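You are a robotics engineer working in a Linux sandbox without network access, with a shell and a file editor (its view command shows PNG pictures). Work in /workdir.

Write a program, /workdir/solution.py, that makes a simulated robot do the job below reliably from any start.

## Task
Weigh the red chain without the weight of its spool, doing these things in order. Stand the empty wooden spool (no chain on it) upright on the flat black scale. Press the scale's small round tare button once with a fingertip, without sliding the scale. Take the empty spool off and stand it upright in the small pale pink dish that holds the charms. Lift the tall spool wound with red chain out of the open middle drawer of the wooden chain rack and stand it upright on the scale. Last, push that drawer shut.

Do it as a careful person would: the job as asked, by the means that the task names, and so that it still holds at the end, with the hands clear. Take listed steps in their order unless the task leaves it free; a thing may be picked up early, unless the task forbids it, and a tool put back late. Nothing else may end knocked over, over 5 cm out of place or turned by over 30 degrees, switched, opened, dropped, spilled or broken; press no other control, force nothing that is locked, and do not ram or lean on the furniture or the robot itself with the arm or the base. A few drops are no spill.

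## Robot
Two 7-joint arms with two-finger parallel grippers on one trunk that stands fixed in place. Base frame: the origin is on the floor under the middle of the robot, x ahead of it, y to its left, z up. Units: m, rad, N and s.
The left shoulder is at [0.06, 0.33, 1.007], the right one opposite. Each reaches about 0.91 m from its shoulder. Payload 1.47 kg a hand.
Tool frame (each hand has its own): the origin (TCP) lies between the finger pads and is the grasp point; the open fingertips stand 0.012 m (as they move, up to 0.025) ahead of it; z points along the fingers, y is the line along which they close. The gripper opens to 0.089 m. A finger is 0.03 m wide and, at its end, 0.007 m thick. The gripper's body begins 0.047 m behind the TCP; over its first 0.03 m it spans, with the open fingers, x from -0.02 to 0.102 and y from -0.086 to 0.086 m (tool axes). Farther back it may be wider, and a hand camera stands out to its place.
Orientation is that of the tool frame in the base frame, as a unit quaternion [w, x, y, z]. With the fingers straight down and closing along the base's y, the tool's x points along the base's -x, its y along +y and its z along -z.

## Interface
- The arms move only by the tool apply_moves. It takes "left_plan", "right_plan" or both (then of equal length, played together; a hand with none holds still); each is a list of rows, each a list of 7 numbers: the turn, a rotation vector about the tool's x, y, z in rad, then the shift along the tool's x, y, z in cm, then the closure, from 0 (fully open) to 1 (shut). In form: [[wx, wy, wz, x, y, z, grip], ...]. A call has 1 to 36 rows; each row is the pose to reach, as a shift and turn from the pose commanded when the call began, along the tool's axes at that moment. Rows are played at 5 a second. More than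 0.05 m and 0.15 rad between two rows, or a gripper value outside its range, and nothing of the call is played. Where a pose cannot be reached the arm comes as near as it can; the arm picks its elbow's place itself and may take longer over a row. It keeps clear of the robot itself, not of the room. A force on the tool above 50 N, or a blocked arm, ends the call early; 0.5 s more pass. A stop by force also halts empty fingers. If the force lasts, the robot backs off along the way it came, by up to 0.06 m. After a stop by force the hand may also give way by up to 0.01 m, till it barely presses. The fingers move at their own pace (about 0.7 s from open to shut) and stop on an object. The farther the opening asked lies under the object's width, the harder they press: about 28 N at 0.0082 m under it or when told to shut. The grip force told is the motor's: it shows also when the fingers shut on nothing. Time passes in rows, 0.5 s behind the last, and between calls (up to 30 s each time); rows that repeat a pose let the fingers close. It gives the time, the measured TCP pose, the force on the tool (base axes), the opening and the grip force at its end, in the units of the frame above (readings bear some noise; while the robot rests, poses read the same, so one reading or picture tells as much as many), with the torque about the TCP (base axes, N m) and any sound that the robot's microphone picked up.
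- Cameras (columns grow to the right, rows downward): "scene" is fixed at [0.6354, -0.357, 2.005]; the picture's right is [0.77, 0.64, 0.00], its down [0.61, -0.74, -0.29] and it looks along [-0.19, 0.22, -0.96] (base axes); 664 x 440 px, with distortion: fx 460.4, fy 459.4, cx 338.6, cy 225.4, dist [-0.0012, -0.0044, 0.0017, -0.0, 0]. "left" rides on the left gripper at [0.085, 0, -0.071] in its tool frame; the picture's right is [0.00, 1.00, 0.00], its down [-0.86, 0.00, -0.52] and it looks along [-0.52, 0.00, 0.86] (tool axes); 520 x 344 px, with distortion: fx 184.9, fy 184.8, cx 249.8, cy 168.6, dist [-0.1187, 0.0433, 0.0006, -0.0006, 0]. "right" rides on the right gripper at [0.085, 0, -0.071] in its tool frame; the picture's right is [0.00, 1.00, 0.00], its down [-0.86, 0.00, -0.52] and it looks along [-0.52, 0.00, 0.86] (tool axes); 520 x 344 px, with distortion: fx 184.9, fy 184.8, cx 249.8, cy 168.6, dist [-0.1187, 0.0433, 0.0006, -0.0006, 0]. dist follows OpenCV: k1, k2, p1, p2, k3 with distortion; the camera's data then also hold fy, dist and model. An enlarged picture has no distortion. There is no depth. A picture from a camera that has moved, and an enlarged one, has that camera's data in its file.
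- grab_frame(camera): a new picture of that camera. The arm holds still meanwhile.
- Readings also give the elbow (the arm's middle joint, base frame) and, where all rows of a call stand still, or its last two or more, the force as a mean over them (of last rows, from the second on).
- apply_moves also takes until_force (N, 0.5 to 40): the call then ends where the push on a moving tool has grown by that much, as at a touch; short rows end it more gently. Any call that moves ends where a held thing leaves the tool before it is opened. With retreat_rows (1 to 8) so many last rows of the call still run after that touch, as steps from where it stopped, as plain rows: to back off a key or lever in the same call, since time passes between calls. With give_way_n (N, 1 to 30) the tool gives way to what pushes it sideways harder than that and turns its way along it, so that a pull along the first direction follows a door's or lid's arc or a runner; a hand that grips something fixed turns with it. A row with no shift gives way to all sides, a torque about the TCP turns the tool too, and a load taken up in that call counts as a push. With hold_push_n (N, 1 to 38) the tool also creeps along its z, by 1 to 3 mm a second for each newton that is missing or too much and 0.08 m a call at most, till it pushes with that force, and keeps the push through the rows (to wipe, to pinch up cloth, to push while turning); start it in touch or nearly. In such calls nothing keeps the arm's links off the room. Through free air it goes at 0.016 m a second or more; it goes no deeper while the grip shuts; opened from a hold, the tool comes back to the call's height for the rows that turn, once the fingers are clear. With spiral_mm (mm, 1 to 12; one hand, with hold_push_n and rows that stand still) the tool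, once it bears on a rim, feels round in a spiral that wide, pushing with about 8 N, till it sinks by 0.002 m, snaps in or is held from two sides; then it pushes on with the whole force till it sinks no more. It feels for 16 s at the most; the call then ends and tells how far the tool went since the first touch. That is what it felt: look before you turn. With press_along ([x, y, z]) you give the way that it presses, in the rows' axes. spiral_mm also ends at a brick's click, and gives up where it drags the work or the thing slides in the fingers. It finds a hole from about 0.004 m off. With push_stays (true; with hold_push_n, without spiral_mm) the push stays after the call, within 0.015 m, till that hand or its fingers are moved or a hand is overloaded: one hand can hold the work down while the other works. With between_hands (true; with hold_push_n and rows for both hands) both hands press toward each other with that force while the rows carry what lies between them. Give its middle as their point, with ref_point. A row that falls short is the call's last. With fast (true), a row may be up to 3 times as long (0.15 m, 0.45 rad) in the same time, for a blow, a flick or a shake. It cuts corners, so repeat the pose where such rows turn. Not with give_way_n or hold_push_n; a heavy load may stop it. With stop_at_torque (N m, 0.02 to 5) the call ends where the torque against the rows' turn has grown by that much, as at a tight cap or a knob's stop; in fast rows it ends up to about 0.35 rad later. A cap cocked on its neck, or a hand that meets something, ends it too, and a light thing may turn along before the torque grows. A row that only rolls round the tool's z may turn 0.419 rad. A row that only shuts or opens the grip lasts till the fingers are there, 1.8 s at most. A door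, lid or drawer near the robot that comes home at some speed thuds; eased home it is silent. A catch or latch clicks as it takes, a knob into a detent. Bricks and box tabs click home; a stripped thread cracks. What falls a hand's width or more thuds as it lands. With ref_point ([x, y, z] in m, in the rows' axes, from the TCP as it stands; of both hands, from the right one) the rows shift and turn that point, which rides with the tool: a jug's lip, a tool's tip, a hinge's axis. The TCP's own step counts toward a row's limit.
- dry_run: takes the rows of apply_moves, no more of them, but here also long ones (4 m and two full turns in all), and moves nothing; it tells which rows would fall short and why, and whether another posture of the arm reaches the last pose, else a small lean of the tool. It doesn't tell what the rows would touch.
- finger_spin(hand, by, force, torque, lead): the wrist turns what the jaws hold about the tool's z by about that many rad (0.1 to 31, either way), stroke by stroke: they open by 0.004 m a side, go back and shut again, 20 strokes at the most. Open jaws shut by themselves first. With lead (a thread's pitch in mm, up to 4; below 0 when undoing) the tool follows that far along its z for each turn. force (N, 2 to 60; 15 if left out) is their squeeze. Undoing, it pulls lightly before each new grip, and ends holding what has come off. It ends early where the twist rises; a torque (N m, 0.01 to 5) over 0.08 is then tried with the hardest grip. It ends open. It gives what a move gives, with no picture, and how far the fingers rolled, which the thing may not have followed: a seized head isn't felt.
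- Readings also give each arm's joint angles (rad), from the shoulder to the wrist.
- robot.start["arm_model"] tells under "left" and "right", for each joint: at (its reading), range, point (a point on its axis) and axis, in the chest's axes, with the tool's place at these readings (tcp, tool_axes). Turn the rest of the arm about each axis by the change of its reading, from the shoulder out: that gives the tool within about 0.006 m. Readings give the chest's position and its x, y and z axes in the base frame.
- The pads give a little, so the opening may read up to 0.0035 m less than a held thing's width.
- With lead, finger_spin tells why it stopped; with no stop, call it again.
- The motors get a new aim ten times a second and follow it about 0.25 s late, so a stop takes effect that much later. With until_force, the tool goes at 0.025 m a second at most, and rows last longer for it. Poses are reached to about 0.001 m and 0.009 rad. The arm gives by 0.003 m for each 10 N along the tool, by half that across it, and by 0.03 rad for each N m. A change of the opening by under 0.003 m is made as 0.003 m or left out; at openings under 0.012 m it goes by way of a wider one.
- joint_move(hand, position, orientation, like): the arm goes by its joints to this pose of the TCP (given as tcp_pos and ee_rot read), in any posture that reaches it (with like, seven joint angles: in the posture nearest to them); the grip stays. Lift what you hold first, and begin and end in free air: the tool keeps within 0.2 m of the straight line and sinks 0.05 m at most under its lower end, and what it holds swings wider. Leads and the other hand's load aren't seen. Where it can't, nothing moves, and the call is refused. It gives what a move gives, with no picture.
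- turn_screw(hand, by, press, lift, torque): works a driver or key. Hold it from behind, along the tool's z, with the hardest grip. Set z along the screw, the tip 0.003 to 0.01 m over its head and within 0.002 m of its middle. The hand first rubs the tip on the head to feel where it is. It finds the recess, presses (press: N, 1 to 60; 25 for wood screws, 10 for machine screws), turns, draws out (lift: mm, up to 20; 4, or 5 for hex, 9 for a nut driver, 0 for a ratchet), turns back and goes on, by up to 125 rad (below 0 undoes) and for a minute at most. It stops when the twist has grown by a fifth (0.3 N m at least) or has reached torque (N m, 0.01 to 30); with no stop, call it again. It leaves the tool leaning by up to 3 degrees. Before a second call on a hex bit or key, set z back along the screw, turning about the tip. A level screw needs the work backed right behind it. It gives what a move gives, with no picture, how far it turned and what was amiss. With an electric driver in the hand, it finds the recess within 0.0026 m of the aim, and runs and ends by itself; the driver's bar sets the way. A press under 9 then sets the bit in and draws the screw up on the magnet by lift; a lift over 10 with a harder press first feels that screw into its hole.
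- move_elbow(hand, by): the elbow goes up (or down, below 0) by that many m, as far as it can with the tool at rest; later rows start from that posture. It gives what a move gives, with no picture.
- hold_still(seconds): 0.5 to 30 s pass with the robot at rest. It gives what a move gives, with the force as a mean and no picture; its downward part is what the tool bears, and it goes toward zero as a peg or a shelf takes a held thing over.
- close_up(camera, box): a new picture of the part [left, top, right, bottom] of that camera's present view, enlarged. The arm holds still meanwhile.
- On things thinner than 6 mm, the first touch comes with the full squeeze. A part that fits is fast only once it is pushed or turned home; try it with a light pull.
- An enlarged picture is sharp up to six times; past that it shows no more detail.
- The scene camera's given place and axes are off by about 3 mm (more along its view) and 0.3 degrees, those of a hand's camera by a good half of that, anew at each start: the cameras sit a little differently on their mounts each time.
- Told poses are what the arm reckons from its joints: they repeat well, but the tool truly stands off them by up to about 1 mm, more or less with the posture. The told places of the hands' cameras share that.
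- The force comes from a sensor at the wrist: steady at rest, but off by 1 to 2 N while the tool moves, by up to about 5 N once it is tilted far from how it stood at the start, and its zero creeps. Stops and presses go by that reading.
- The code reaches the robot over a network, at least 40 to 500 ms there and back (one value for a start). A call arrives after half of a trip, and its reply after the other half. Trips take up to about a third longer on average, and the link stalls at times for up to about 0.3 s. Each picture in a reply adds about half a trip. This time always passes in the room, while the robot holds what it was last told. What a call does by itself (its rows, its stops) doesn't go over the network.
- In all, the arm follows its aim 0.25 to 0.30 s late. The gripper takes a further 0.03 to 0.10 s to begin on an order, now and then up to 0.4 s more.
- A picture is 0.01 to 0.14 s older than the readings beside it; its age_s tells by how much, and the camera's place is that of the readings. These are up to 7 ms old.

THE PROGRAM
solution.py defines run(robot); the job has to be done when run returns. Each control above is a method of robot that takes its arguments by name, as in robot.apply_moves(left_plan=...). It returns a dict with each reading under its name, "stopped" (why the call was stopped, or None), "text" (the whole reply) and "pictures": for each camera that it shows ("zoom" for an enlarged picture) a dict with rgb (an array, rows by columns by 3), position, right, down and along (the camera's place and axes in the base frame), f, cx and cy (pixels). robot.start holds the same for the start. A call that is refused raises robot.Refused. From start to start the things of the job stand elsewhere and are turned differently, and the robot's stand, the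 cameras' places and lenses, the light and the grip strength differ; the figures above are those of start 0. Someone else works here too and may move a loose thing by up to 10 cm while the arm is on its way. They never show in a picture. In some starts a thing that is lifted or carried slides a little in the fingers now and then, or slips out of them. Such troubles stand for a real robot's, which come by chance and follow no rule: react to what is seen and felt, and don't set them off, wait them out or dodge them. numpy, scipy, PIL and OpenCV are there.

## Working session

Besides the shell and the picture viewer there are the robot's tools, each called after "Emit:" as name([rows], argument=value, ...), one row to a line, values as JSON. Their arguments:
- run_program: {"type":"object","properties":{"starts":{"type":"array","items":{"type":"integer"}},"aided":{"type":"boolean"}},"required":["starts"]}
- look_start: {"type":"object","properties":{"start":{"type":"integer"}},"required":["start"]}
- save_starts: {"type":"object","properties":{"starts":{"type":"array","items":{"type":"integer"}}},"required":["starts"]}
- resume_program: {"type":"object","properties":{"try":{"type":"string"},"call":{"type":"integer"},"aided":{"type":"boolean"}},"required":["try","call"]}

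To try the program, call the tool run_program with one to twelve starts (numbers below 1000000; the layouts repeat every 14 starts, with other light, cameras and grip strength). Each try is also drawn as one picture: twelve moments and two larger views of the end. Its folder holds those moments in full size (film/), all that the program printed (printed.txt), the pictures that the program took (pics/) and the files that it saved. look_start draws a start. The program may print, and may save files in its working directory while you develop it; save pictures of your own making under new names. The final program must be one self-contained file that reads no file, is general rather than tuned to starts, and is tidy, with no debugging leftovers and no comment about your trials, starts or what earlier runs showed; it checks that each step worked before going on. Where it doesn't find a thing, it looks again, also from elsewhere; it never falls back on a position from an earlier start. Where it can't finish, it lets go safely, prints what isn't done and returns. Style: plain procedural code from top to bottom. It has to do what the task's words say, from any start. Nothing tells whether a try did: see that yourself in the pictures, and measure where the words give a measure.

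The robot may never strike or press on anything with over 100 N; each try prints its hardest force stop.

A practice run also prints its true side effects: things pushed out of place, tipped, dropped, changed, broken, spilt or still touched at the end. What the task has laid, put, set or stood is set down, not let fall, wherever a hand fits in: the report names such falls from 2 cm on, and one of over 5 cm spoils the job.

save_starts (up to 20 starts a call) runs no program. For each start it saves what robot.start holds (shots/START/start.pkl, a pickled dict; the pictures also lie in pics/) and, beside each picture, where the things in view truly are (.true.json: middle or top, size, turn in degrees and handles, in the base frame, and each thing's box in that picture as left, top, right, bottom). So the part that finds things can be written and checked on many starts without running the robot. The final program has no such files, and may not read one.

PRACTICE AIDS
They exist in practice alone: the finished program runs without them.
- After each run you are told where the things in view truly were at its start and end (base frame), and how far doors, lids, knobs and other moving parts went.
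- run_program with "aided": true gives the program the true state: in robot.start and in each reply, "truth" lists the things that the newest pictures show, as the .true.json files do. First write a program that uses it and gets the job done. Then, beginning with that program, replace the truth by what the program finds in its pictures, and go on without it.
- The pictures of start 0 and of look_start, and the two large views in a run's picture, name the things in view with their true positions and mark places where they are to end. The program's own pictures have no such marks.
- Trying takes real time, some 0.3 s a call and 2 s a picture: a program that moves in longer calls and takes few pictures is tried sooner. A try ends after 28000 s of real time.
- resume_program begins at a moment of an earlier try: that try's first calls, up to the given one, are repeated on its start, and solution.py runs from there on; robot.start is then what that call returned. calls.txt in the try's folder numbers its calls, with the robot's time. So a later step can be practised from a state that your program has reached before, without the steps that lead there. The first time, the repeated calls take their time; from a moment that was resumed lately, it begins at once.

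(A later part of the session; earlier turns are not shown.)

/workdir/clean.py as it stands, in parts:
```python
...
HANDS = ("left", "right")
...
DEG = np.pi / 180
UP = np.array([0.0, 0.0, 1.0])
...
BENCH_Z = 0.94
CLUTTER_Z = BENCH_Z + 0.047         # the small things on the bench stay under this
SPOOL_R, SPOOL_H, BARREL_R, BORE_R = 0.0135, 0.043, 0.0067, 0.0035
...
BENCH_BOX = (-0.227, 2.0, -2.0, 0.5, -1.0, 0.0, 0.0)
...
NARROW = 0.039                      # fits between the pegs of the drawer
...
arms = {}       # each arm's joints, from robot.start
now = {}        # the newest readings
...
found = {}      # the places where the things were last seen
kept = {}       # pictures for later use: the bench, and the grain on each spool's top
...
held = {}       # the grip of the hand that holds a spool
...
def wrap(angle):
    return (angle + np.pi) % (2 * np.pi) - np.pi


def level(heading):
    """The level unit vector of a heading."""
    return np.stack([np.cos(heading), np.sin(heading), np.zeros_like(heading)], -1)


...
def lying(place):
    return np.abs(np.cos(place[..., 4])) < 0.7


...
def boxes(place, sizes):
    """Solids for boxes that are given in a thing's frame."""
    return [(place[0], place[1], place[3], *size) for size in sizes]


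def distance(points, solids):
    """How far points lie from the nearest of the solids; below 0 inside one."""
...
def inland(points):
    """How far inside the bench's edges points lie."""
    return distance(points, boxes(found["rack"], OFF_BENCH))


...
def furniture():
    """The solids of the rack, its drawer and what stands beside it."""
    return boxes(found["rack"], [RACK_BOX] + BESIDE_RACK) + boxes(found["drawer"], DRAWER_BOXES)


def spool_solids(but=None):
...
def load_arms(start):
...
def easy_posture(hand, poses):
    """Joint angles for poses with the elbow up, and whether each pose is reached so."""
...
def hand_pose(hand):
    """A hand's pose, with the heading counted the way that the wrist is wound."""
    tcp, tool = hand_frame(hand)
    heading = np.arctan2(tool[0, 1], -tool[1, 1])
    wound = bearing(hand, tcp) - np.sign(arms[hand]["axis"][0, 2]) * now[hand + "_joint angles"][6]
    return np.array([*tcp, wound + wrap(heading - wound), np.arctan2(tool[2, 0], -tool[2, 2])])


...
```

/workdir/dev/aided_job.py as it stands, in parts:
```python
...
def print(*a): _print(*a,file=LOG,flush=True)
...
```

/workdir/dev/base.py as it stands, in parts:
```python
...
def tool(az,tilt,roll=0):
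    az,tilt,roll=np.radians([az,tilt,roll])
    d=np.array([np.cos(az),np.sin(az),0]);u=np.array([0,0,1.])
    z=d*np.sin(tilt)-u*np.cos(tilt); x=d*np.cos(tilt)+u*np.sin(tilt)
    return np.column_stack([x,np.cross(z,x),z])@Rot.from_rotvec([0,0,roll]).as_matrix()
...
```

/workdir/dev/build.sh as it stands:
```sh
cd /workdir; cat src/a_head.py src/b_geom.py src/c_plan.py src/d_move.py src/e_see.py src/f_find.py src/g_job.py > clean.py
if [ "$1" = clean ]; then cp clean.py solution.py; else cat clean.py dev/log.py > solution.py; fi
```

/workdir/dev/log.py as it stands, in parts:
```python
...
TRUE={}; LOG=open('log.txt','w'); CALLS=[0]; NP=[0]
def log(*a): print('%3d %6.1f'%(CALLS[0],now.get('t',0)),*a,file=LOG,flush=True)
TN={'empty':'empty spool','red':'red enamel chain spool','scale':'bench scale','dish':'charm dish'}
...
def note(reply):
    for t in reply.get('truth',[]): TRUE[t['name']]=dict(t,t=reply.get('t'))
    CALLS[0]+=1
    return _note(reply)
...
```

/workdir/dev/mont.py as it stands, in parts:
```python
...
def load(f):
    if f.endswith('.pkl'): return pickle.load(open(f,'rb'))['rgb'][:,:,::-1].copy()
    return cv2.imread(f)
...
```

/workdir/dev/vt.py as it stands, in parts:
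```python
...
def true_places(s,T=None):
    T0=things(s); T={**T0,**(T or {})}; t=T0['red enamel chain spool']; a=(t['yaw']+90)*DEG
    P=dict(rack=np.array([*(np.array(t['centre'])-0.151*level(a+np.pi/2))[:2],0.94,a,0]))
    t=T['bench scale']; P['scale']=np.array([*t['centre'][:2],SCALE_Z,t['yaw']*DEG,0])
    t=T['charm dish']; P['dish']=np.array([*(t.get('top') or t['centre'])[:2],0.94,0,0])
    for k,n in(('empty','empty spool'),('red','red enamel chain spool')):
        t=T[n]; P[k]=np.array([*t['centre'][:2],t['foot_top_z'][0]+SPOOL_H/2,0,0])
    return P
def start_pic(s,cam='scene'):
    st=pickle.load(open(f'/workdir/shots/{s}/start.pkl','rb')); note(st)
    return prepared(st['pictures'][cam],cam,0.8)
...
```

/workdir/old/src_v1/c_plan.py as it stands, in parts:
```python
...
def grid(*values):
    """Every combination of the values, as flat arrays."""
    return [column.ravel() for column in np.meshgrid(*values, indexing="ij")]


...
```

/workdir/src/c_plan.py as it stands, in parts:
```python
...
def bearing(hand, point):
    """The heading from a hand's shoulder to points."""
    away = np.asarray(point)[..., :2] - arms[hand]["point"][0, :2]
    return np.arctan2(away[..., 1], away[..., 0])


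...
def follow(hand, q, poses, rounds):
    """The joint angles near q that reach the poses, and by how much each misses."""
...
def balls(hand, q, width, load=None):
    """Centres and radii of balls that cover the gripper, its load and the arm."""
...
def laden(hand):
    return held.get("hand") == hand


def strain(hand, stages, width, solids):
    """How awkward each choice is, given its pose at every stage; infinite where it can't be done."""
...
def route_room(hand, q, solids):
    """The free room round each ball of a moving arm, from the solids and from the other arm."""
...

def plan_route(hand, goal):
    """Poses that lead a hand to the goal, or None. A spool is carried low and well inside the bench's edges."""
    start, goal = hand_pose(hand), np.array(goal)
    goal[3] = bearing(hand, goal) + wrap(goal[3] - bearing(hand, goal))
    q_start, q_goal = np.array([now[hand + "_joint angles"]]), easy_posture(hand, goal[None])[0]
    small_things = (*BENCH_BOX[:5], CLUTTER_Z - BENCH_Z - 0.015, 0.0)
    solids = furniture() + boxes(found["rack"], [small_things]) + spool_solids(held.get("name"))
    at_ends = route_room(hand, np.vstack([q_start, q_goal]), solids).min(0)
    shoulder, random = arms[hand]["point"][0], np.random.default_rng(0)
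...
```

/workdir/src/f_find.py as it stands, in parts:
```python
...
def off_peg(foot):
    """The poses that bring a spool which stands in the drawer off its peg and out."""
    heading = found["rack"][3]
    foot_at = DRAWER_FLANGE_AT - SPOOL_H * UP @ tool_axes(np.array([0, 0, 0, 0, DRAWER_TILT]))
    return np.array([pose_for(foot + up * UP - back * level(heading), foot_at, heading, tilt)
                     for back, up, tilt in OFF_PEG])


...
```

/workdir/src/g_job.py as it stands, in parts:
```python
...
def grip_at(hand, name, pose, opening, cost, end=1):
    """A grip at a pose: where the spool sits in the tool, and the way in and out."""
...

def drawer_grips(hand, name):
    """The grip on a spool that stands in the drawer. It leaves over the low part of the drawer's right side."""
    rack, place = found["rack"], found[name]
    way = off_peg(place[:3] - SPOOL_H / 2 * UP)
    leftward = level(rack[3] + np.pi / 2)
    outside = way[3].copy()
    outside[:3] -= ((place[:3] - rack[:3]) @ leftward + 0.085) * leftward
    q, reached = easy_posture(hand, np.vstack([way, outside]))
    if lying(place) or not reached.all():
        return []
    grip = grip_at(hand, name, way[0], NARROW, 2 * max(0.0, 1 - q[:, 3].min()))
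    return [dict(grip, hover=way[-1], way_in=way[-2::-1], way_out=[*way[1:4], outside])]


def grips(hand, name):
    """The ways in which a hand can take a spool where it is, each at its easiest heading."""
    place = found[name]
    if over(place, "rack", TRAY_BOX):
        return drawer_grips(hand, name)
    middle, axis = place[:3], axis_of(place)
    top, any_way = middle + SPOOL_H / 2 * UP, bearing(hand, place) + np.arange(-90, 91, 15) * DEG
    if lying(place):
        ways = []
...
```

View /workdir/tmp/a.png

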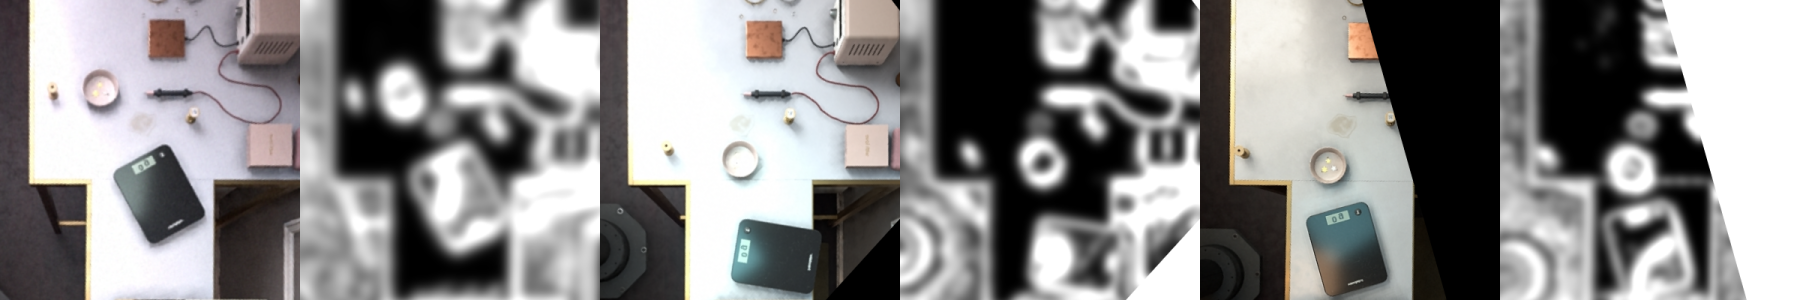

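Emit:
run_program(starts=[19,17,25], aided=true)

```text
start 19: the program crashed; ended at 2 s after 2 calls; force stops 0; side effects: none; picture: runs/014_start19/film.png
truly, at the start (base frame, m): empty spool middle [0.499, -0.332, 0.962], turned 133.0 degrees; bench scale pan top [0.765, -0.054, 0.958], turned -36.0 degrees; bench scale tare button middle [0.747, -0.17, 0.959], slid to -0.0 (shut 0.0, open 0.002); charm dish top [0.804, -0.286, 0.944], turned -26.0 degrees; red enamel chain spool middle [0.596, 0.252, 1.109], turned -90.0 degrees; middle chain drawer middle [0.571, 0.309, 1.106], slid to 0.125 (shut 0.0, open 0.125); bench scale middle [0.754, -0.068, 0.949], turned -36.0 degrees; green bead chain middle [0.529, 0.205, 1.123]; blue enamel chain middle [0.529, 0.225, 1.124]; red enamel chain middle [0.53, 0.245, 1.125]; rainbow enamel chain middle [0.53, 0.265, 1.127]; green enamel chain middle [0.53, 0.304, 1.126]; gold figaro chain middle [0.53, 0.323, 1.125]; gold rolo chain middle [0.529, 0.343, 1.124]; gold wheat chain middle [0.53, 0.365, 1.127]; pink bead chain spool middle [0.63, 0.197, 1.102], turned -90.0 degrees
truly, at the end (base frame, m): empty spool middle [0.499, -0.332, 0.962], turned 133.0 degrees; bench scale pan top [0.765, -0.054, 0.958], turned -36.0 degrees; bench scale tare button middle [0.747, -0.17, 0.959], slid to -0.0 (shut 0.0, open 0.002); charm dish top [0.804, -0.286, 0.944], turned -26.0 degrees; red enamel chain spool middle [0.596, 0.252, 1.109], turned -90.0 degrees; middle chain drawer middle [0.571, 0.309, 1.106], slid to 0.125 (shut 0.0, open 0.125); bench scale middle [0.754, -0.068, 0.949], turned -36.0 degrees; green bead chain middle [0.529, 0.205, 1.123]; blue enamel chain middle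 [0.529, 0.225, 1.124]; red enamel chain middle [0.53, 0.245, 1.125]; rainbow enamel chain middle [0.53, 0.265, 1.127]; green enamel chain middle [0.53, 0.304, 1.126]; gold figaro chain middle [0.53, 0.323, 1.125]; gold rolo chain middle [0.529, 0.343, 1.124]; gold wheat chain middle [0.53, 0.365, 1.127]; pink bead chain spool middle [0.63, 0.197, 1.102], turned -90.0 degrees
truly, parts that move: bench scale tare button slides from 0 (shut) to 2 (open) mm: -0 at the start, -0 to -0 on the way, -0 at the end; middle chain drawer slides from 0 (shut) to 125 (open) mm: 125 at the start, 125 to 125 on the way, 125 at the end
Traceback (most recent call last):
  File "solution.py", line 1354, in run
    try: _run(robot)
         ~~~~^^^^^^^
  File "solution.py", line 1287, in run
    survey(robot)
    ~~~~~~^^^^^^^
  File "solution.py", line 889, in survey
    find(robot, name)
    ~~~~^^^^^^^^^^^^^
  File "solution.py", line 858, in find
    if see(robot, "scene", name, centre, WORK_REACH):
       ~~~^^^^^^^^^^^^^^^^^^^^^^^^^^^^^^^^^^^^^^^^^^
  File "solution.py", line 1338, in see
    log('SEE',camera,name,r,'pics %d-%d'%(n+1,NP[0]),found.get(name),'' if old is None else 'shift %.0f'%(1000*gap(old,found[name])),'unsure' if name in unsure else '',tinfo(name))
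                                                                                                                                                                        ~~~~~^^^^^^
  File "solution.py", line 1334, in tinfo
    c=np.array(t.get('centre') or t['top']); return 'err %s tilt %s age %.0f'%(np.round(1000*(found[name][:3]-c)),t.get('tilt'),now['t']-t['t'])
                                                                                                                                ~~~~~~~~^~~~~~~
TypeError: unsupported operand type(s) for -: 'float' and 'NoneType'

start 17: the program crashed; ended at 2 s after 2 calls; force stops 0; side effects: none; picture: runs/014_start17/film.png
truly, at the start (base frame, m): empty spool middle [0.497, -0.336, 0.962], turned -172.0 degrees; bench scale pan top [0.594, 0.042, 0.958], turned 81.0 degrees; bench scale tare button middle [0.706, 0.079, 0.959], slid to -0.0 (shut 0.0, open 0.002); charm dish top [0.857, -0.156, 0.944], turned 33.0 degrees; red enamel chain spool middle [0.596, 0.352, 1.109], turned -90.0 degrees; middle chain drawer middle [0.571, 0.409, 1.106], slid to 0.125 (shut 0.0, open 0.125); bench scale middle [0.612, 0.039, 0.949], turned 81.0 degrees; green bead chain middle [0.529, 0.305, 1.123]; blue enamel chain middle [0.529, 0.325, 1.124]; red enamel chain middle [0.53, 0.345, 1.125]; rainbow enamel chain middle [0.53, 0.365, 1.127]; green enamel chain middle [0.53, 0.404, 1.126]; gold figaro chain middle [0.53, 0.423, 1.125]; gold rolo chain middle [0.53, 0.443, 1.124]; pink bead chain spool middle [0.63, 0.297, 1.102], turned -90.0 degrees; gold wheat chain middle [0.53, 0.465, 1.127]
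truly, at the end (base frame, m): empty spool middle [0.497, -0.336, 0.962], turned -172.0 degrees; bench scale pan top [0.594, 0.042, 0.958], turned 81.0 degrees; bench scale tare button middle [0.706, 0.079, 0.959], slid to -0.0 (shut 0.0, open 0.002); charm dish top [0.857, -0.156, 0.944], turned 33.0 degrees; red enamel chain spool middle [0.596, 0.352, 1.109], turned -90.0 degrees; middle chain drawer middle [0.571, 0.409, 1.106], slid to 0.125 (shut 0.0, open 0.125); bench scale middle [0.612, 0.039, 0.949], turned 81.0 degrees; green bead chain middle [0.529, 0.305, 1.123]; blue enamel chain middle [0.529, 0.325, 1.124]; red enamel chain middle [0.53, 0.345, 1.125]; rainbow enamel chain middle [0.53, 0.365, 1.127]; green enamel chain middle [0.53, 0.404, 1.126]; gold figaro chain middle [0.53, 0.423, 1.125]; gold rolo chain middle [0.53, 0.443, 1.124]; pink bead chain spool middle [0.63, 0.297, 1.102], turned -90.0 degrees; gold wheat chain middle [0.53, 0.465, 1.127]
truly, parts that move: bench scale tare button slides from 0 (shut) to 2 (open) mm: -0 at the start, -0 to -0 on the way, -0 at the end; middle chain drawer slides from 0 (shut) to 125 (open) mm: 125 at the start, 125 to 125 on the way, 125 at the end
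Traceback (most recent call last):
  File "solution.py", line 1354, in run
    try: _run(robot)
         ~~~~^^^^^^^
  File "solution.py", line 1287, in run
    survey(robot)
    ~~~~~~^^^^^^^
  File "solution.py", line 889, in survey
    find(robot, name)
    ~~~~^^^^^^^^^^^^^
  File "solution.py", line 858, in find
    if see(robot, "scene", name, centre, WORK_REACH):
       ~~~^^^^^^^^^^^^^^^^^^^^^^^^^^^^^^^^^^^^^^^^^^
  File "solution.py", line 1338, in see
    log('SEE',camera,name,r,'pics %d-%d'%(n+1,NP[0]),found.get(name),'' if old is None else 'shift %.0f'%(1000*gap(old,found[name])),'unsure' if name in unsure else '',tinfo(name))
                                                                                                                                                                        ~~~~~^^^^^^
  File "solution.py", line 1334, in tinfo
    c=np.array(t.get('centre') or t['top']); return 'err %s tilt %s age %.0f'%(np.round(1000*(found[name][:3]-c)),t.get('tilt'),now['t']-t['t'])
                                                                                                                                ~~~~~~~~^~~~~~~
TypeError: unsupported operand type(s) for -: 'float' and 'NoneType'

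start 25: the program crashed; ended at 2 s after 2 calls; force stops 0; side effects: none; picture: runs/014_start25/film.png
truly, at the start (base frame, m): empty spool middle [0.44, -0.47, 0.962], turned 60.0 degrees; bench scale pan top [0.604, -0.192, 0.958], turned 87.0 degrees; bench scale tare button middle [0.71, -0.142, 0.959], slid to -0.0 (shut 0.0, open 0.002); charm dish top [0.734, -0.43, 0.944], turned 159.0 degrees; red enamel chain spool middle [0.546, 0.102, 1.109], turned -90.0 degrees; middle chain drawer middle [0.521, 0.159, 1.106], slid to 0.125 (shut 0.0, open 0.125); bench scale middle [0.622, -0.193, 0.949], turned 87.0 degrees; green bead chain middle [0.479, 0.055, 1.123]; blue enamel chain middle [0.479, 0.075, 1.124]; red enamel chain middle [0.48, 0.095, 1.125]; rainbow enamel chain middle [0.48, 0.115, 1.127]; green enamel chain middle [0.48, 0.154, 1.126]; gold figaro chain middle [0.48, 0.173, 1.125]; gold rolo chain middle [0.479, 0.193, 1.124]; rose gold oval chain middle [0.64, 0.058, 1.249]; rose gold heart chain middle [0.64, 0.018, 1.251]
truly, at the end (base frame, m): empty spool middle [0.44, -0.47, 0.962], turned 60.0 degrees; bench scale pan top [0.604, -0.192, 0.958], turned 87.0 degrees; bench scale tare button middle [0.71, -0.142, 0.959], slid to -0.0 (shut 0.0, open 0.002); charm dish top [0.734, -0.43, 0.944], turned 159.0 degrees; red enamel chain spool middle [0.546, 0.102, 1.109], turned -90.0 degrees; middle chain drawer middle [0.521, 0.159, 1.106], slid to 0.125 (shut 0.0, open 0.125); bench scale middle [0.622, -0.193, 0.949], turned 87.0 degrees; green bead chain middle [0.479, 0.055, 1.123]; blue enamel chain middle [0.479, 0.075, 1.124]; garnet bead chain middle [0.479, -0.004, 1.124]; red enamel chain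 middle [0.48, 0.095, 1.125]; rainbow enamel chain middle [0.48, 0.115, 1.127]; green enamel chain middle [0.48, 0.154, 1.126]; gold figaro chain middle [0.48, 0.173, 1.125]; gold rolo chain middle [0.479, 0.193, 1.124]; rose gold oval chain middle [0.64, 0.058, 1.249]
truly, parts that move: bench scale tare button slides from 0 (shut) to 2 (open) mm: -0 at the start, -0 to -0 on the way, -0 at the end; middle chain drawer slides from 0 (shut) to 125 (open) mm: 125 at the start, 125 to 125 on the way, 125 at the end
Traceback (most recent call last):
  File "solution.py", line 1354, in run
    try: _run(robot)
         ~~~~^^^^^^^
  File "solution.py", line 1287, in run
    survey(robot)
    ~~~~~~^^^^^^^
  File "solution.py", line 889, in survey
    find(robot, name)
    ~~~~^^^^^^^^^^^^^
  File "solution.py", line 858, in find
    if see(robot, "scene", name, centre, WORK_REACH):
       ~~~^^^^^^^^^^^^^^^^^^^^^^^^^^^^^^^^^^^^^^^^^^
  File "solution.py", line 1338, in see
    log('SEE',camera,name,r,'pics %d-%d'%(n+1,NP[0]),found.get(name),'' if old is None else 'shift %.0f'%(1000*gap(old,found[name])),'unsure' if name in unsure else '',tinfo(name))
                                                                                                                                                                        ~~~~~^^^^^^
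  File "solution.py", line 1334, in tinfo
    c=np.array(t.get('centre') or t['top']); return 'err %s tilt %s age %.0f'%(np.round(1000*(found[name][:3]-c)),t.get('tilt'),now['t']-t['t'])
                                                                                                                                ~~~~~~~~^~~~~~~
TypeError: unsupported operand type(s) for -: 'float' and 'NoneType'
```

```bash
cd /workdir && sed -i "s/dict(t,t=reply.get('t'))/dict(t,t=reply.get('t') or 0)/" dev/log.py && sed -i "s/now.get('t',0))/now.get('t') or 0)/" dev/log.py && sh dev/build.sh && cat > dev/fake.py <<'EOF'
# kinematic stand-in for the robot, to test the planning offline:  fake.py [-s SEED] START...
import pickle,json,sys,numpy as np,time,io
from scipy.spatial.transform import Rotation
V={}; exec(open('/workdir/dev/vt.py').read(),V)
def test(s,seed=None,verbose=False):
    g={}; exec(open('/workdir/clean.py').read(),g)
    st=pickle.load(open(f'/workdir/shots/{s}/start.pkl','rb')); P=V['true_places'](s); P['rack'][3]=g['wrap'](P['rack'][3])
    rng=np.random.default_rng(seed); slip=[rng.integers(0,3) if seed is not None else -1]; carries=[0]; ev=[]; rows=[0]; edge=[1]
    class R:
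        start=st
        class Refused(Exception): pass
        def hold_still(self,**k): return {}
        def apply_moves(self,**k):
            h='left' if 'left_plan' in k else 'right'; tcp,tool=g['hand_frame'](h); q=np.array([g['now'][h+'_joint angles']]); held=g['held']; stop=None
            plan=k[h+'_plan']; assert len(plan)<=36; last=np.zeros(6); w=0.0887*(1-plan[0][6])
            if k.get('until_force')==3: plan=plan[:max(1,len(plan)-11)]; stop='force'
            if k.get('until_force')==10: plan=plan[:max(1,len(plan)-9)]; stop='force'
            gone=held and carries[0]==slip[0] and len(plan)>10 and not k.get('until_force') and P[held['name']][2]<1.05 or (held and carries[0]==slip[0] and g['hand_pose'](h)[2]>1.1 and not g['over'](g['hand_pose'](h),'rack',g['TRAY_BOX']) and len(plan)>10)
            if gone: plan=plan[:rng.integers(1,len(plan))]
            for r in plan:
                assert np.linalg.norm(np.array(r[3:6])-last[3:])<5.01 and np.linalg.norm(np.array(r[:3])-last[:3])<0.151,(r,last); last=np.array(r[:6]); rows[0]+=1
                p=tcp+tool@np.array(r[3:6])/100; M=tool@Rotation.from_rotvec(r[:3]).as_matrix()
                pose=np.array([*p,np.arctan2(M[0,1],-M[1,1]),np.arctan2(M[2,0],-M[2,2])]); q,m=g['follow'](h,q,pose[None],5)
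                if held: edge[0]=min(edge[0],g['inland'](p))
                if m[0]>0.004: ev.append('SHORT')
            p,M=[a[0] for a in g['forward'](h,q)[:2]]; x,y,z,ww=Rotation.from_matrix(M).as_quat()
            near=[n for n in g['SPOOLS'] if np.linalg.norm(P[n][:3]-p)<0.045]
            if w<0.01 and (held or near): w=0.026
            if gone:
                slip[0]=-1; w=0.; n=held['name']; c=g['carried'](held,pose)
                for _ in range(100):
                    pl=np.array([*(c[:2]+rng.normal(0,0.03,2)),0,rng.uniform(-3.14,3.14),rng.choice([0,np.pi/2,np.pi/2,np.pi/2,np.pi])]); pl[2]=g['ground'](pl)+g['half_height'](pl[4])
                    ends=pl[:3]+np.outer([-0.02,0,0.02],g['axis_of'](pl)); ends[:,2]=g['ground'](pl)+0.0135
                    if g['inland'](pl)>0.005 and g['distance'](ends,g['standing_about'](n)).min()>0.013: break
                P[n]=pl; ev.append('slip %s lean %.0f z %.3f'%(n,np.degrees(pl[4]),pl[2]))
            return {h+'_tcp_pos':list(p),h+'_ee_rot':[ww,x,y,z],h+'_joint angles':list(np.round(q[0],3)),h+'_width':w,'stopped':stop,'text':'click'}
    def see(robot,camera,name,centre,reach):
        g['found'][name]=P[name].copy()
        if camera!='scene': g['unsure'].discard(name)
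        elif name in g['unsure']: g['found'][name][4]=0 if not g['lying'](P[name]) else np.pi/2; g['found'][name][3]+=np.pi*rng.integers(2)
        return True
    lower=g['lower']
    def lower2(robot,pose):
        n=g['held']['name']; h=g['held']['hand']; op=g['held']['opening']; lower(robot,pose); P[n]=g['found'][n].copy(); carries[0]+=1
        ev.append('%s:%s%d>%s%s'%(h[0],n[0],op*1000,'UL!'[int(round(P[n][4]/1.57))],{0.94:'b',0.958:'s'}.get(round(float(g['ground'](P[n])),3),'d')))
    bench=V['start_pic'](s)
    g.update(see=see,lower=lower2,snap=lambda *a:bench,sight_rack=lambda p:P['rack'],refit_rack=lambda *a:None,shows_zero=lambda *a:False,drawer_out=lambda *a:None,print=lambda *a:ev.append(' '.join(a)))
    if verbose:
        def traced(name):
            f=g[name]
            def w(*a):
                t=time.time(); r=f(*a); print(name,[x for x in a if isinstance(x,(str,np.ndarray))],r if name=='plan_route' else {k:v for k,v in r.items() if k in('hand','pose','hover','cost')},round(time.time()-t,1)); return r
            g[name]=w
        for n in('plan_route','plan_grip','plan_rest','plan_press'): traced(n)
    t=time.time(); g['run'](R())
    print(s,seed,' '.join(ev),'| rows',rows[0],'edge %.3f'%edge[0],'cpu %.0f'%(time.time()-t),flush=True)
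if __name__=='__main__':
    a=sys.argv[1:]; v='-v' in a
    for x in a:
        if x!='-v': test(*map(int,x.split(':')),verbose=v)
EOF
cd tmp; export OMP_NUM_THREADS=1 OPENBLAS_NUM_THREADS=1; python3 ../dev/fake.py 0 1 2 3 4 5 6 > o1 2>&1 & python3 ../dev/fake.py 7 8 9 10 11 12 13 > o2 2>&1; wait; cat o1 o2
```

```text
0 None r:e48>Us r:e48>Ud l:r39>Us Done. | rows 500 edge 0.044 cpu 7
1 None r:e48>Us r:e48>Ud Stopped: no hand can bring the red spool to the scale. Not done: stand the red spool on the scale, shut the drawer, check the spools. | rows 346 edge 0.067 cpu 5
2 None r:e48>Us r:e48>Ud Stopped: no hand can bring the red spool to the scale. Not done: stand the red spool on the scale, shut the drawer, check the spools. | rows 347 edge 0.043 cpu 5
3 None r:e48>Us r:e48>Ud l:r39>Us Done. | rows 549 edge 0.030 cpu 8
4 None l:e48>Us l:e48>Ud l:r39>Us Done. | rows 519 edge 0.027 cpu 8
5 None r:e48>Us r:e48>Ud l:r39>Us Done. | rows 516 edge -0.011 cpu 8
6 None l:e48>Us r:e48>Ud l:r39>Us Done. | rows 550 edge 0.069 cpu 8
7 None l:e48>Us l:e48>Ud l:r39>Us Done. | rows 550 edge 0.031 cpu 8
8 None l:e48>Us l:e48>Ud l:r39>Us Done. | rows 483 edge -0.116 cpu 6
9 None l:e48>Us l:e48>Ud l:r39>Us Done. | rows 520 edge 0.010 cpu 9
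10 None l:e48>Us l:e48>Ud l:r39>Us Done. | rows 512 edge 0.036 cpu 15
11 None r:e48>Us r:e48>Ud r:r39>Us Done. | rows 553 edge 0.071 cpu 10
12 None r:e48>Us r:e48>Ud SHORT SHORT l:r39>Us Done. | rows 547 edge 0.070 cpu 9
13 None r:e48>Us r:e48>Ud Stopped: no hand can bring the red spool to the scale. Not done: stand the red spool on the scale, shut the drawer, check the spools. | rows 328 edge 0.044 cpu 5
```

```bash
cd /workdir/tmp; export OMP_NUM_THREADS=1 OPENBLAS_NUM_THREADS=1; cat > t7.py <<'EOF'
exec(open('/workdir/dev/vt.py').read())
for s in range(14):
    st=pickle.load(open(f'/workdir/shots/{s}/start.pkl','rb')); note(st); load_arms(st); P=true_places(s); found.update(P); found['drawer']=P['rack']; rack=P['rack']
    way=off_peg(P['red'][:3]-SPOOL_H/2*UP); left=level(rack[3]+np.pi/2)
    out=np.array([np.r_[way[3][:3]-d*left,way[3][3:]] for d in(0.1,0.15,0.18,0.21,0.236)])
    print(s,rack[[0,1,3]],[(h[0],np.round(np.where(easy_posture(h,np.vstack([way[[0,3,5]],out]))[1],easy_posture(h,np.vstack([way[[0,3,5]],out]))[0][:,3],0),1).tolist()) for h in HANDS])
EOF
python3 t7.py; python3 ../dev/fake.py -v 8 | cut -c1-250 | head -60
```

```text
0 [0.596 0.001 0.   ] [('l', [1.6, 1.6, 2.0, 1.4, 1.3, 1.2, 1.0, 0.8]), ('r', [0.0, 0.0, 1.0, 1.0, 1.3, 1.4, 1.4, 1.5])]
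1 [ 0.646 -0.099  0.   ] [('l', [1.2, 1.2, 1.7, 0.7, 0.0, 0.0, 0.0, 0.0]), ('r', [0.0, 0.0, 1.3, 1.2, 1.3, 1.4, 1.5, 1.5])]
2 [ 0.696 -0.049  0.   ] [('l', [1.0, 1.1, 1.6, 0.0, 0.0, 0.0, 0.0, 0.0]), ('r', [0.0, 0.0, 0.9, 0.0, 0.9, 1.0, 1.1, 1.2])]
3 [0.596 0.201 0.   ] [('l', [1.8, 1.8, 2.1, 1.8, 1.7, 1.7, 1.6, 1.6]), ('r', [0.0, 0.0, 0.0, 0.0, 0.0, 0.0, 0.0, 0.0])]
4 [0.492 0.422 0.785] [('l', [2.2, 2.2, 2.3, 2.0, 1.9, 1.9, 1.8, 1.7]), ('r', [0.0, 0.0, 0.0, 0.0, 0.0, 0.0, 0.0, 0.0])]
5 [0.596 0.101 0.   ] [('l', [1.7, 1.8, 2.1, 1.6, 1.6, 1.5, 1.4, 1.3]), ('r', [0.0, 0.0, 0.0, 0.0, 0.6, 0.9, 1.1, 1.2])]
6 [0.646 0.251 0.   ] [('l', [1.5, 1.6, 2.0, 1.6, 1.6, 1.6, 1.5, 1.5]), ('r', [0.0, 0.0, 0.0, 0.0, 0.0, 0.0, 0.0, 0.0])]
7 [0.596 0.201 0.   ] [('l', [1.8, 1.8, 2.1, 1.8, 1.7, 1.7, 1.6, 1.6]), ('r', [0.0, 0.0, 0.0, 0.0, 0.0, 0.0, 0.0, 0.0])]
8 [0.527 0.458 0.785] [('l', [2.1, 2.1, 2.2, 1.9, 1.9, 1.8, 1.7, 1.6]), ('r', [0.0, 0.0, 0.0, 0.0, 0.0, 0.0, 0.0, 0.0])]
9 [0.492 0.351 0.785] [('l', [2.3, 2.2, 2.2, 2.0, 1.9, 1.8, 1.8, 1.7]), ('r', [0.0, 0.0, 0.0, 0.0, 0.0, 0.0, 0.0, 0.0])]
10 [0.527 0.387 0.785] [('l', [2.2, 2.1, 2.2, 1.9, 1.8, 1.8, 1.7, 1.6]), ('r', [0.0, 0.0, 0.0, 0.0, 0.0, 0.0, 0.0, 0.0])]
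11 [ 0.546 -0.049  0.   ] [('l', [1.7, 1.7, 2.0, 1.5, 1.3, 1.1, 1.0, 0.7]), ('r', [1.0, 1.0, 1.4, 1.4, 1.6, 1.7, 1.7, 1.8])]
12 [0.596 0.201 0.   ] [('l', [1.8, 1.8, 2.1, 1.8, 1.7, 1.7, 1.6, 1.6]), ('r', [0.0, 0.0, 0.0, 0.0, 0.0, 0.0, 0.0, 0.0])]
13 [ 0.646 -0.049  0.   ] [('l', [1.3, 1.4, 1.8, 1.0, 0.7, 0.0, 0.0, 0.0]), ('r', [0.0, 0.0, 1.1, 1.0, 1.2, 1.3, 1.4, 1.4])]
plan_grip ['empty', 'scale'] {'hand': 'left', 'cost': np.float64(1.5587935163149371), 'hover': array([ 0.736,  0.079,  1.042, -0.9  ,  0.698])} 0.7
plan_route ['right', array([ 0.281, -0.485,  1.247, -0.611,  0.175])] [[ 0.323 -0.43   1.278 -2.297  0.058]
 [ 0.302 -0.457  1.262 -1.454  0.116]
 [ 0.281 -0.485  1.247 -0.611  0.175]] 0.1
plan_route ['left', array([ 0.736,  0.079,  1.042, -0.9  ,  0.698])] [[ 0.403  0.234  1.226 -2.393  0.233]
 [ 0.569  0.157  1.134 -1.646  0.465]
 [ 0.736  0.079  1.042 -0.9    0.698]] 0.1
plan_grip ['empty', 'scale'] {'hand': 'left', 'cost': np.float64(1.0305742993325615), 'hover': array([ 0.736,  0.079,  1.042, -0.9  ,  0.698])} 0.7
plan_rest ['scale'] {'hand': 'left', 'cost': np.float64(0.8811638586584318), 'pose': array([0.6  , 0.388, 1.   , 0.805, 0.698]), 'hover': array([0.569, 0.356, 1.029, 0.805, 0.698])} 0.1
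plan_route ['left', array([0.569, 0.356, 1.029, 0.805, 0.698])] [[ 0.636  0.1    1.029 -0.783  0.698]
 [ 0.513  0.202  1.033  0.538  0.698]
 [ 0.569  0.356  1.029  0.805  0.698]] 0.3
plan_rest ['scale'] {'hand': 'left', 'cost': np.float64(0.8811638586584318), 'pose': array([0.6  , 0.388, 1.   , 0.805, 0.698]), 'hover': array([0.569, 0.356, 1.029, 0.805, 0.698])} 0.1
plan_press [] {'hand': 'left', 'cost': np.float64(1.658076938287374), 'pose': array([0.717, 0.364, 0.988, 0.747, 0.436]), 'hover': array([0.695, 0.344, 1.048, 0.747, 0.436])} 0.0
plan_route ['left', array([0.695, 0.344, 1.048, 0.747, 0.436])] [[0.626 0.312 1.123 0.779 0.751]
 [0.637 0.327 1.09  0.771 0.607]
 [0.695 0.344 1.048 0.747 0.436]] 0.3
plan_press [] {'hand': 'left', 'cost': np.float64(1.574489732705841), 'pose': array([0.717, 0.364, 0.988, 0.747, 0.436]), 'hover': array([0.695, 0.344, 1.048, 0.747, 0.436])} 0.1
plan_grip ['empty', 'dish'] {'hand': 'left', 'cost': np.float64(1.0689103428519626), 'hover': array([0.581, 0.365, 1.06 , 0.892, 0.698])} 0.2
plan_route ['left', array([0.581, 0.365, 1.06 , 0.892, 0.698])] [[0.657 0.351 1.052 0.795 0.524]
 [0.619 0.358 1.056 0.844 0.611]
 [0.581 0.365 1.06  0.892 0.698]] 0.1
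plan_grip ['empty', 'dish'] {'hand': 'left', 'cost': np.float64(0.9798730752470782), 'hover': array([0.581, 0.365, 1.06 , 0.892, 0.698])} 0.2
plan_rest ['dish'] {'hand': 'left', 'cost': np.float64(2.6787287043915704), 'pose': array([0.861, 0.339, 0.989, 0.36 , 0.785]), 'hover': array([0.819, 0.323, 1.03 , 0.36 , 0.785])} 0.0
plan_route ['left', array([0.819, 0.323, 1.03 , 0.36 , 0.785])] [[0.673 0.366 1.03  0.715 0.727]
 [0.746 0.345 1.03  0.538 0.756]
 [0.819 0.323 1.03  0.36  0.785]] 0.6
plan_rest ['dish'] {'hand': 'left', 'cost': np.float64(2.6787287043915704), 'pose': array([0.861, 0.339, 0.989, 0.36 , 0.785]), 'hover': array([0.819, 0.323, 1.03 , 0.36 , 0.785])} 0.0
plan_route ['left', array([0.324, 0.496, 1.253, 0.785, 0.733])] [[0.719 0.377 1.103 0.424 0.699]
 [0.483 0.415 1.285 0.696 0.715]
 [0.324 0.496 1.253 0.785 0.733]] 0.2
plan_grip ['red', 'scale'] {'hand': 'left', 'cost': np.float64(0.08404704294755015), 'hover': array([0.337, 0.482, 1.253, 0.785, 0.733])} 0.1
plan_route ['left', array([0.337, 0.482, 1.253, 0.785, 0.733])] [[0.328 0.491 1.253 0.785 0.733]
 [0.333 0.487 1.253 0.785 0.733]
 [0.337 0.482 1.253 0.785 0.733]] 0.1
plan_grip ['red', 'scale'] {'hand': 'left', 'cost': np.float64(0.08322415967941901), 'hover': array([0.337, 0.482, 1.253, 0.785, 0.733])} 0.1
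plan_rest ['scale'] {'hand': 'left', 'cost': np.float64(0.9009663468575542), 'pose': array([0.601, 0.389, 1.009, 0.805, 0.349]), 'hover': array([0.57 , 0.357, 1.038, 0.805, 0.349])} 0.1
plan_route ['left', array([0.57 , 0.357, 1.038, 0.805, 0.349])] [[0.579 0.382 1.152 0.792 0.489]
 [0.574 0.37  1.095 0.798 0.419]
 [0.57  0.357 1.038 0.805 0.349]] 0.6
plan_rest ['scale'] {'hand': 'left', 'cost': np.float64(0.9009663468575542), 'pose': array([0.601, 0.389, 1.009, 0.805, 0.349]), 'hover': array([0.57 , 0.357, 1.038, 0.805, 0.349])} 0.1
plan_route ['left', array([0.4  , 0.369, 1.146, 0.785, 0.785])] [[0.465 0.335 1.135 0.797 0.658]
 [0.424 0.343 1.135 0.794 0.642]
 [0.4   0.369 1.146 0.785 0.785]] 0.2
plan_route ['left', array([0.281, 0.485, 1.247, 0.611, 0.436])] [[0.36  0.408 1.179 0.727 0.669]
 [0.321 0.446 1.213 0.669 0.553]
 [0.281 0.485 1.247 0.611 0.436]] 0.1
8 None l:e48>Us l:e48>Ud l:r39>Us Done. | rows 483 edge -0.116 cpu 7
```

```bash
cd /workdir && python3 - <<'EOF'
s=open('src/c_plan.py').read()
s=s[:s.index('def plan_route')]
s+='''def route_costs(hand, routes, solids, needed, swivel):
    """What each route of four poses costs; infinite where the arm can't follow it with the room needed."""
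    paths = np.concatenate([np.linspace(routes[:, k], routes[:, k + 1], 15)[1:] for k in range(3)])
    q = np.tile(now[hand + "_joint angles"], (len(routes), 1))
    least_bend, most_swivel = min(0.55, q[0, 3]) - 0.03, max(swivel, abs(q[0, 2]) + 0.2)
    cost, alive = np.zeros(len(routes)), np.arange(len(routes))
    if laden(hand):
        peril = 40 * np.exp(-np.maximum(inland(paths), -0.01) / 0.035) + 40 * (paths[..., 2] - BENCH_Z)
        cost += (peril[1:] * np.linalg.norm(np.diff(paths[..., :3], axis=0), axis=-1)).sum(0)
    for poses in paths:
        reached, miss = follow(hand, q, poses[alive], 3)
        fine = ((miss < 0.002) & (reached[:, 3] > least_bend) & (reached[:, 3] < 2.9)
                & (np.abs(reached[:, 2]) < most_swivel) & (route_room(hand, reached, solids) > needed).all(1))
        cost[alive] += np.where(fine, np.linalg.norm(reached - q, axis=1), np.inf)
        q, alive = reached[fine], alive[fine]
        if not len(alive):
            return cost
    cost[alive] += 2 * np.linalg.norm(q - easy_posture(hand, routes[:1, 3])[0], axis=1)
    return cost


def plan_route(hand, goal):
    """Poses that lead a hand to the goal, or None. A spool is carried low and well inside the bench's edges."""
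    start, goal = hand_pose(hand), np.array(goal)
    goal[3] = bearing(hand, goal) + wrap(goal[3] - bearing(hand, goal))
    small_things = (*BENCH_BOX[:5], CLUTTER_Z - BENCH_Z - 0.015, 0.0)
    solids = furniture() + boxes(found["rack"], [small_things]) + spool_solids(held.get("name"))
    ends = np.vstack([now[hand + "_joint angles"], easy_posture(hand, goal[None])[0]])
    at_ends = route_room(hand, ends, solids).min(0)
    shoulder, random = arms[hand]["point"][0], np.random.default_rng(0)
    for count, spread, margin, swivel in ((60, 0.4, 0.02, 1.0), (200, 1, 0.02, 1.3), (200, 0.5, 0.01, 1.3),
                                          (500, 1, 0.004, np.pi)):
        needed = np.minimum(margin, at_ends - 0.004)
        routes = np.tile(np.linspace(start, goal, 4), (count, 1, 1))
        via, size = routes[1:, 1:3], (count - 1, 2)
        via[...] = start + np.sort(random.uniform(-0.1, 1.1, (*size, 3)).clip(0, 1), 1)[..., [0, 0, 1, 2, 2]] * (goal - start)
        via[..., :2] += random.uniform(-0.15, 0.15, (*size, 2)) * spread
        via[..., 2] += 0.25 * spread * random.uniform(0, 1, size) ** (3 if laden(hand) else 1)
        if not laden(hand):
            via[..., :2] += random.uniform(-0.1, 0.6 * spread, (*size, 1)) * (shoulder[:2] - via[..., :2])
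            via[..., 4] += random.uniform(-0.2, 0.5, size) * spread
        cost = route_costs(hand, routes, solids, needed, swivel)
        if np.isfinite(cost.min()):
            break
    else:
        return None
    for step in (0.08, 0.05, 0.03, 0.02) if laden(hand) else (0.04,):
        routes = np.tile(routes[np.argmin(cost)], (80, 1, 1))
        routes[1:, 1:3] += random.normal(0, step, (79, 2, 5)) * (1, 1, 0.4, 3, 1) * (random.random((79, 2, 5)) < 0.5)
        cost = route_costs(hand, routes, solids, needed, swivel)
    return routes[np.argmin(cost), 1:]
'''
open('src/c_plan.py','w').write(s)
s=open('src/g_job.py').read()
old=s[s.index('def drawer_grips'):s.index('def grips')]
new='''def drawer_grips(hand, name):
    """The grip on a spool that stands in the drawer. It leaves over the drawer's right side, toward the bench."""
    rack, place = found["rack"], found[name]
    way = off_peg(place[:3] - SPOOL_H / 2 * UP)
    q, reached = easy_posture(hand, way)
    leftward = level(rack[3] + np.pi / 2)
    high, swing, tilt, beyond = grid([3, 4], np.arange(0, -46, -15) * DEG, np.array([0, 8]) * DEG, [0.085, 0.05])
    outside = way[high] + np.outer(swing, (0, 0, 0, 1, 0)) + np.outer(tilt, (0, 0, 0, 0, 1))
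    outside[:, :3] -= np.outer((place[:3] - rack[:3]) @ leftward + beyond, leftward)
    stages = [way[high] + share * (outside - way[high]) for share in (1, 0.75, 0.5, 0.25)]
    cost = strain(hand, stages, 2 * SPOOL_R, furniture()) / 4 + 0.3 * (high - 3) - swing + tilt - 8 * (beyond - 0.085)
    best = np.argmin(cost)
    if lying(place) or not reached.all() or not np.isfinite(cost[best]):
        return []
    grip = grip_at(hand, name, way[0], NARROW, cost[best] + 2 * max(0.0, 1 - q[:, 3].min()))
    return [dict(grip, hover=way[-1], way_in=way[-2::-1], way_out=[*way[1:high[best] + 1], outside[best]])]


'''
open('src/g_job.py','w').write(s.replace(old,new))
EOF
sh dev/build.sh; cd tmp; export OMP_NUM_THREADS=1 OPENBLAS_NUM_THREADS=1; cat > t7.py <<'EOF'
exec(open('/workdir/dev/vt.py').read())
for s in range(14):
    st=pickle.load(open(f'/workdir/shots/{s}/start.pkl','rb')); note(st); load_arms(st); P=true_places(s); found.update(P); found['drawer']=P['rack']; rack=P['rack']; kept['bench']=start_pic(s)
    if s==0:
        way=off_peg(P['red'][:3]-SPOOL_H/2*UP); c,r=balls('left',easy_posture('left',way)[0],0.027); print(np.round(1000*(distance(c,furniture())-r))[:,[0,1,2,3,4,5,6,7,16,17,18,19,22,25,26,27]])
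    for h in HANDS:
        for g in drawer_grips(h,'red'): print(s,h,round(g['cost'],2),g['way_out'][-1]-np.r_[rack[:4],0])
EOF
python3 t7.py; python3 ../dev/fake.py 0 1 2 3 4 5 6 > o1 2>&1 & python3 ../dev/fake.py 7 8 9 10 11 12 13 > o2 2>&1; wait; cat o1 o2
```

```text
[[-39. -34. -30. -30. -24. -19.  -1. -16. -21.   4.  32. -21.  51.  -1.  33. -17.]
 [-17. -12.  -8.  -8.  -2.   3.  -6.  -3.   1.  26.  54.   1.  73.  21.  39. -11.]
 [  1.   6.  11.  10.  17.   3.  -5.  14.  17.  41.  69.  17.  89.  37.  57.   6.]
 [ 14.  23.  33.   8.  25.  14.  30.  47.  49.  73. 102.  49. 123.  68.  88.  38.]
 [ 35.  44.  54.  43.  55.  53.  67.  82.  84. 109. 138.  84. 159. 101. 133.  88.]
 [ 65.  65.  67.  75.  76.  85. 108. 132. 138. 169. 202. 138. 227. 178. 203. 178.]]
0 left 0.74 [-0.004 -0.085  0.269  0.     0.559]
1 left 1.99 [-0.012 -0.05   0.309 -0.262  0.855]
2 left 2.51 [-0.012 -0.05   0.309 -0.262  0.855]
3 left 1.15 [-0.004 -0.085  0.269  0.     0.559]
4 left 1.07 [ 0.057 -0.063  0.269  0.     0.559]
5 left 1.03 [-0.004 -0.085  0.269  0.     0.559]
6 left 1.15 [-0.004 -0.085  0.269  0.     0.559]
7 left 1.08 [-0.004 -0.085  0.269  0.     0.559]
8 left 0.74 [ 0.057 -0.063  0.269  0.     0.559]
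9 left 1.1 [ 0.057 -0.063  0.269  0.     0.559]
10 left 1.05 [ 0.057 -0.063  0.269  0.     0.559]
11 left 1.07 [-0.004 -0.085  0.269  0.     0.559]
11 right 1.44 [-0.004 -0.085  0.269  0.     0.559]
12 left 1.03 [-0.004 -0.085  0.269  0.     0.559]
13 left 1.54 [-0.004 -0.05   0.269 -0.262  0.698]
0 None r:e48>Us r:e48>Ud l:r39>Us Done. | rows 510 edge 0.071 cpu 14
1 None r:e48>Us r:e48>Ud Stopped: the left hand finds no free way. Not done: stand the red spool on the scale, shut the drawer, check the spools. l:r39>Ub | rows 519 edge 0.063 cpu 15
2 None r:e48>Us r:e48>Ud l:r39>Us Done. | rows 541 edge 0.018 cpu 15
3 None r:e48>Us r:e48>Ud l:r39>Us Done. | rows 564 edge 0.030 cpu 18
4 None l:e48>Us l:e48>Ud l:r39>Us Done. | rows 536 edge 0.027 cpu 14
5 None r:e48>Us r:e48>Ud l:r39>Us Done. | rows 507 edge 0.071 cpu 17
6 None l:e48>Us r:e48>Ud l:r39>Us Done. | rows 558 edge 0.069 cpu 15
7 None l:e48>Us l:e48>Ud l:r39>Us Done. | rows 546 edge 0.058 cpu 14
8 None l:e48>Us l:e48>Ud l:r39>Us Done. | rows 496 edge 0.032 cpu 14
9 None l:e48>Us l:e48>Ud l:r39>Us Done. | rows 523 edge 0.021 cpu 15
10 None l:e48>Us l:e48>Ud l:r39>Us Done. | rows 511 edge 0.036 cpu 13
11 None r:e48>Us r:e48>Ud r:r39>Us Done. | rows 566 edge 0.071 cpu 19
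12 None r:e48>Us r:e48>Ud SHORT SHORT l:r39>Us Done. | rows 554 edge 0.070 cpu 17
13 None r:e48>Us r:e48>Ud l:r39>Ub r:r48>Us Done. | rows 653 edge 0.044 cpu 21
```

```bash
cd /workdir/tmp; export OMP_NUM_THREADS=1 OPENBLAS_NUM_THREADS=1; sed -i "s/ev.append('SHORT')/ev.append('SHORT'); verbose and print('SHORT',h,pose,q)/" ../dev/fake.py; python3 ../dev/fake.py -v 1 | cut -c1-250 | tail -14 | head -9;  python3 ../dev/fake.py -v 12 | cut -c1-250 | grep -B8 -A2 "^SHORT" | head -30
```

```text
plan_route ['left', array([0.529, 0.071, 1.253, 0.   , 0.733])] [[0.367 0.407 1.249 0.407 0.535]
 [0.527 0.209 1.265 0.204 0.634]
 [0.529 0.071 1.253 0.    0.733]] 0.5
plan_grip ['red', 'scale'] {'hand': 'left', 'cost': np.float64(1.6526488000733217), 'hover': array([0.529, 0.052, 1.253, 0.   , 0.733])} 0.3
plan_route ['left', array([0.529, 0.052, 1.253, 0.   , 0.733])] [[ 0.529  0.065  1.253 -0.     0.733]
 [ 0.529  0.058  1.253 -0.     0.733]
 [ 0.529  0.052  1.253  0.     0.733]] 0.4
plan_grip ['red', 'scale'] {'hand': 'left', 'cost': np.float64(1.6518259168051903), 'hover': array([0.529, 0.052, 1.253, 0.   , 0.733])} 0.3
plan_rest ['scale'] {'hand': 'left', 'cost': np.float64(7.50012251892835), 'pose': array([ 0.628, -0.189,  0.993, -0.039,  0.524]), 'hover': array([ 0.628, -0.189,  1.04 , -0.039,  0.524])} 0.2
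 [ 0.479  0.358  1.253 -0.     0.733]
 [ 0.479  0.352  1.253 -0.     0.733]] 0.6
plan_grip ['red', 'scale'] {'hand': 'left', 'cost': np.float64(0.6618852830318159), 'hover': array([0.479, 0.352, 1.253, 0.   , 0.733])} 0.1
plan_rest ['scale'] {'hand': 'left', 'cost': np.float64(4.824085915118012), 'pose': array([ 0.766, -0.063,  1.011, -0.508,  0.524]), 'hover': array([ 0.727, -0.041,  1.04 , -0.508,  0.524])} 0.1
plan_route ['left', array([ 0.727, -0.041,  1.04 , -0.508,  0.524])] [[ 0.653  0.064  1.152 -0.338  0.519]
 [ 0.668  0.049  1.119 -0.421  0.493]
 [ 0.727 -0.041  1.04  -0.508  0.524]] 1.4
plan_rest ['scale'] {'hand': 'left', 'cost': np.float64(4.824085915118012), 'pose': array([ 0.766, -0.063,  1.011, -0.508,  0.524]), 'hover': array([ 0.727, -0.041,  1.04 , -0.508,  0.524])} 0.1
SHORT left [ 0.766 -0.063  1.04  -0.508  0.524] [[ 0.404  1.089  0.507  0.403 -0.498  1.164  0.097]]
SHORT left [ 0.766 -0.063  1.04  -0.508  0.524] [[ 0.418  1.092  0.454  0.389 -0.447  1.165  0.085]]
plan_route ['left', array([0.281, 0.485, 1.247, 0.611, 0.436])] [[ 0.662  0.03   1.253 -0.508  0.725]
 [ 0.411  0.479  1.306  0.519  0.603]
```

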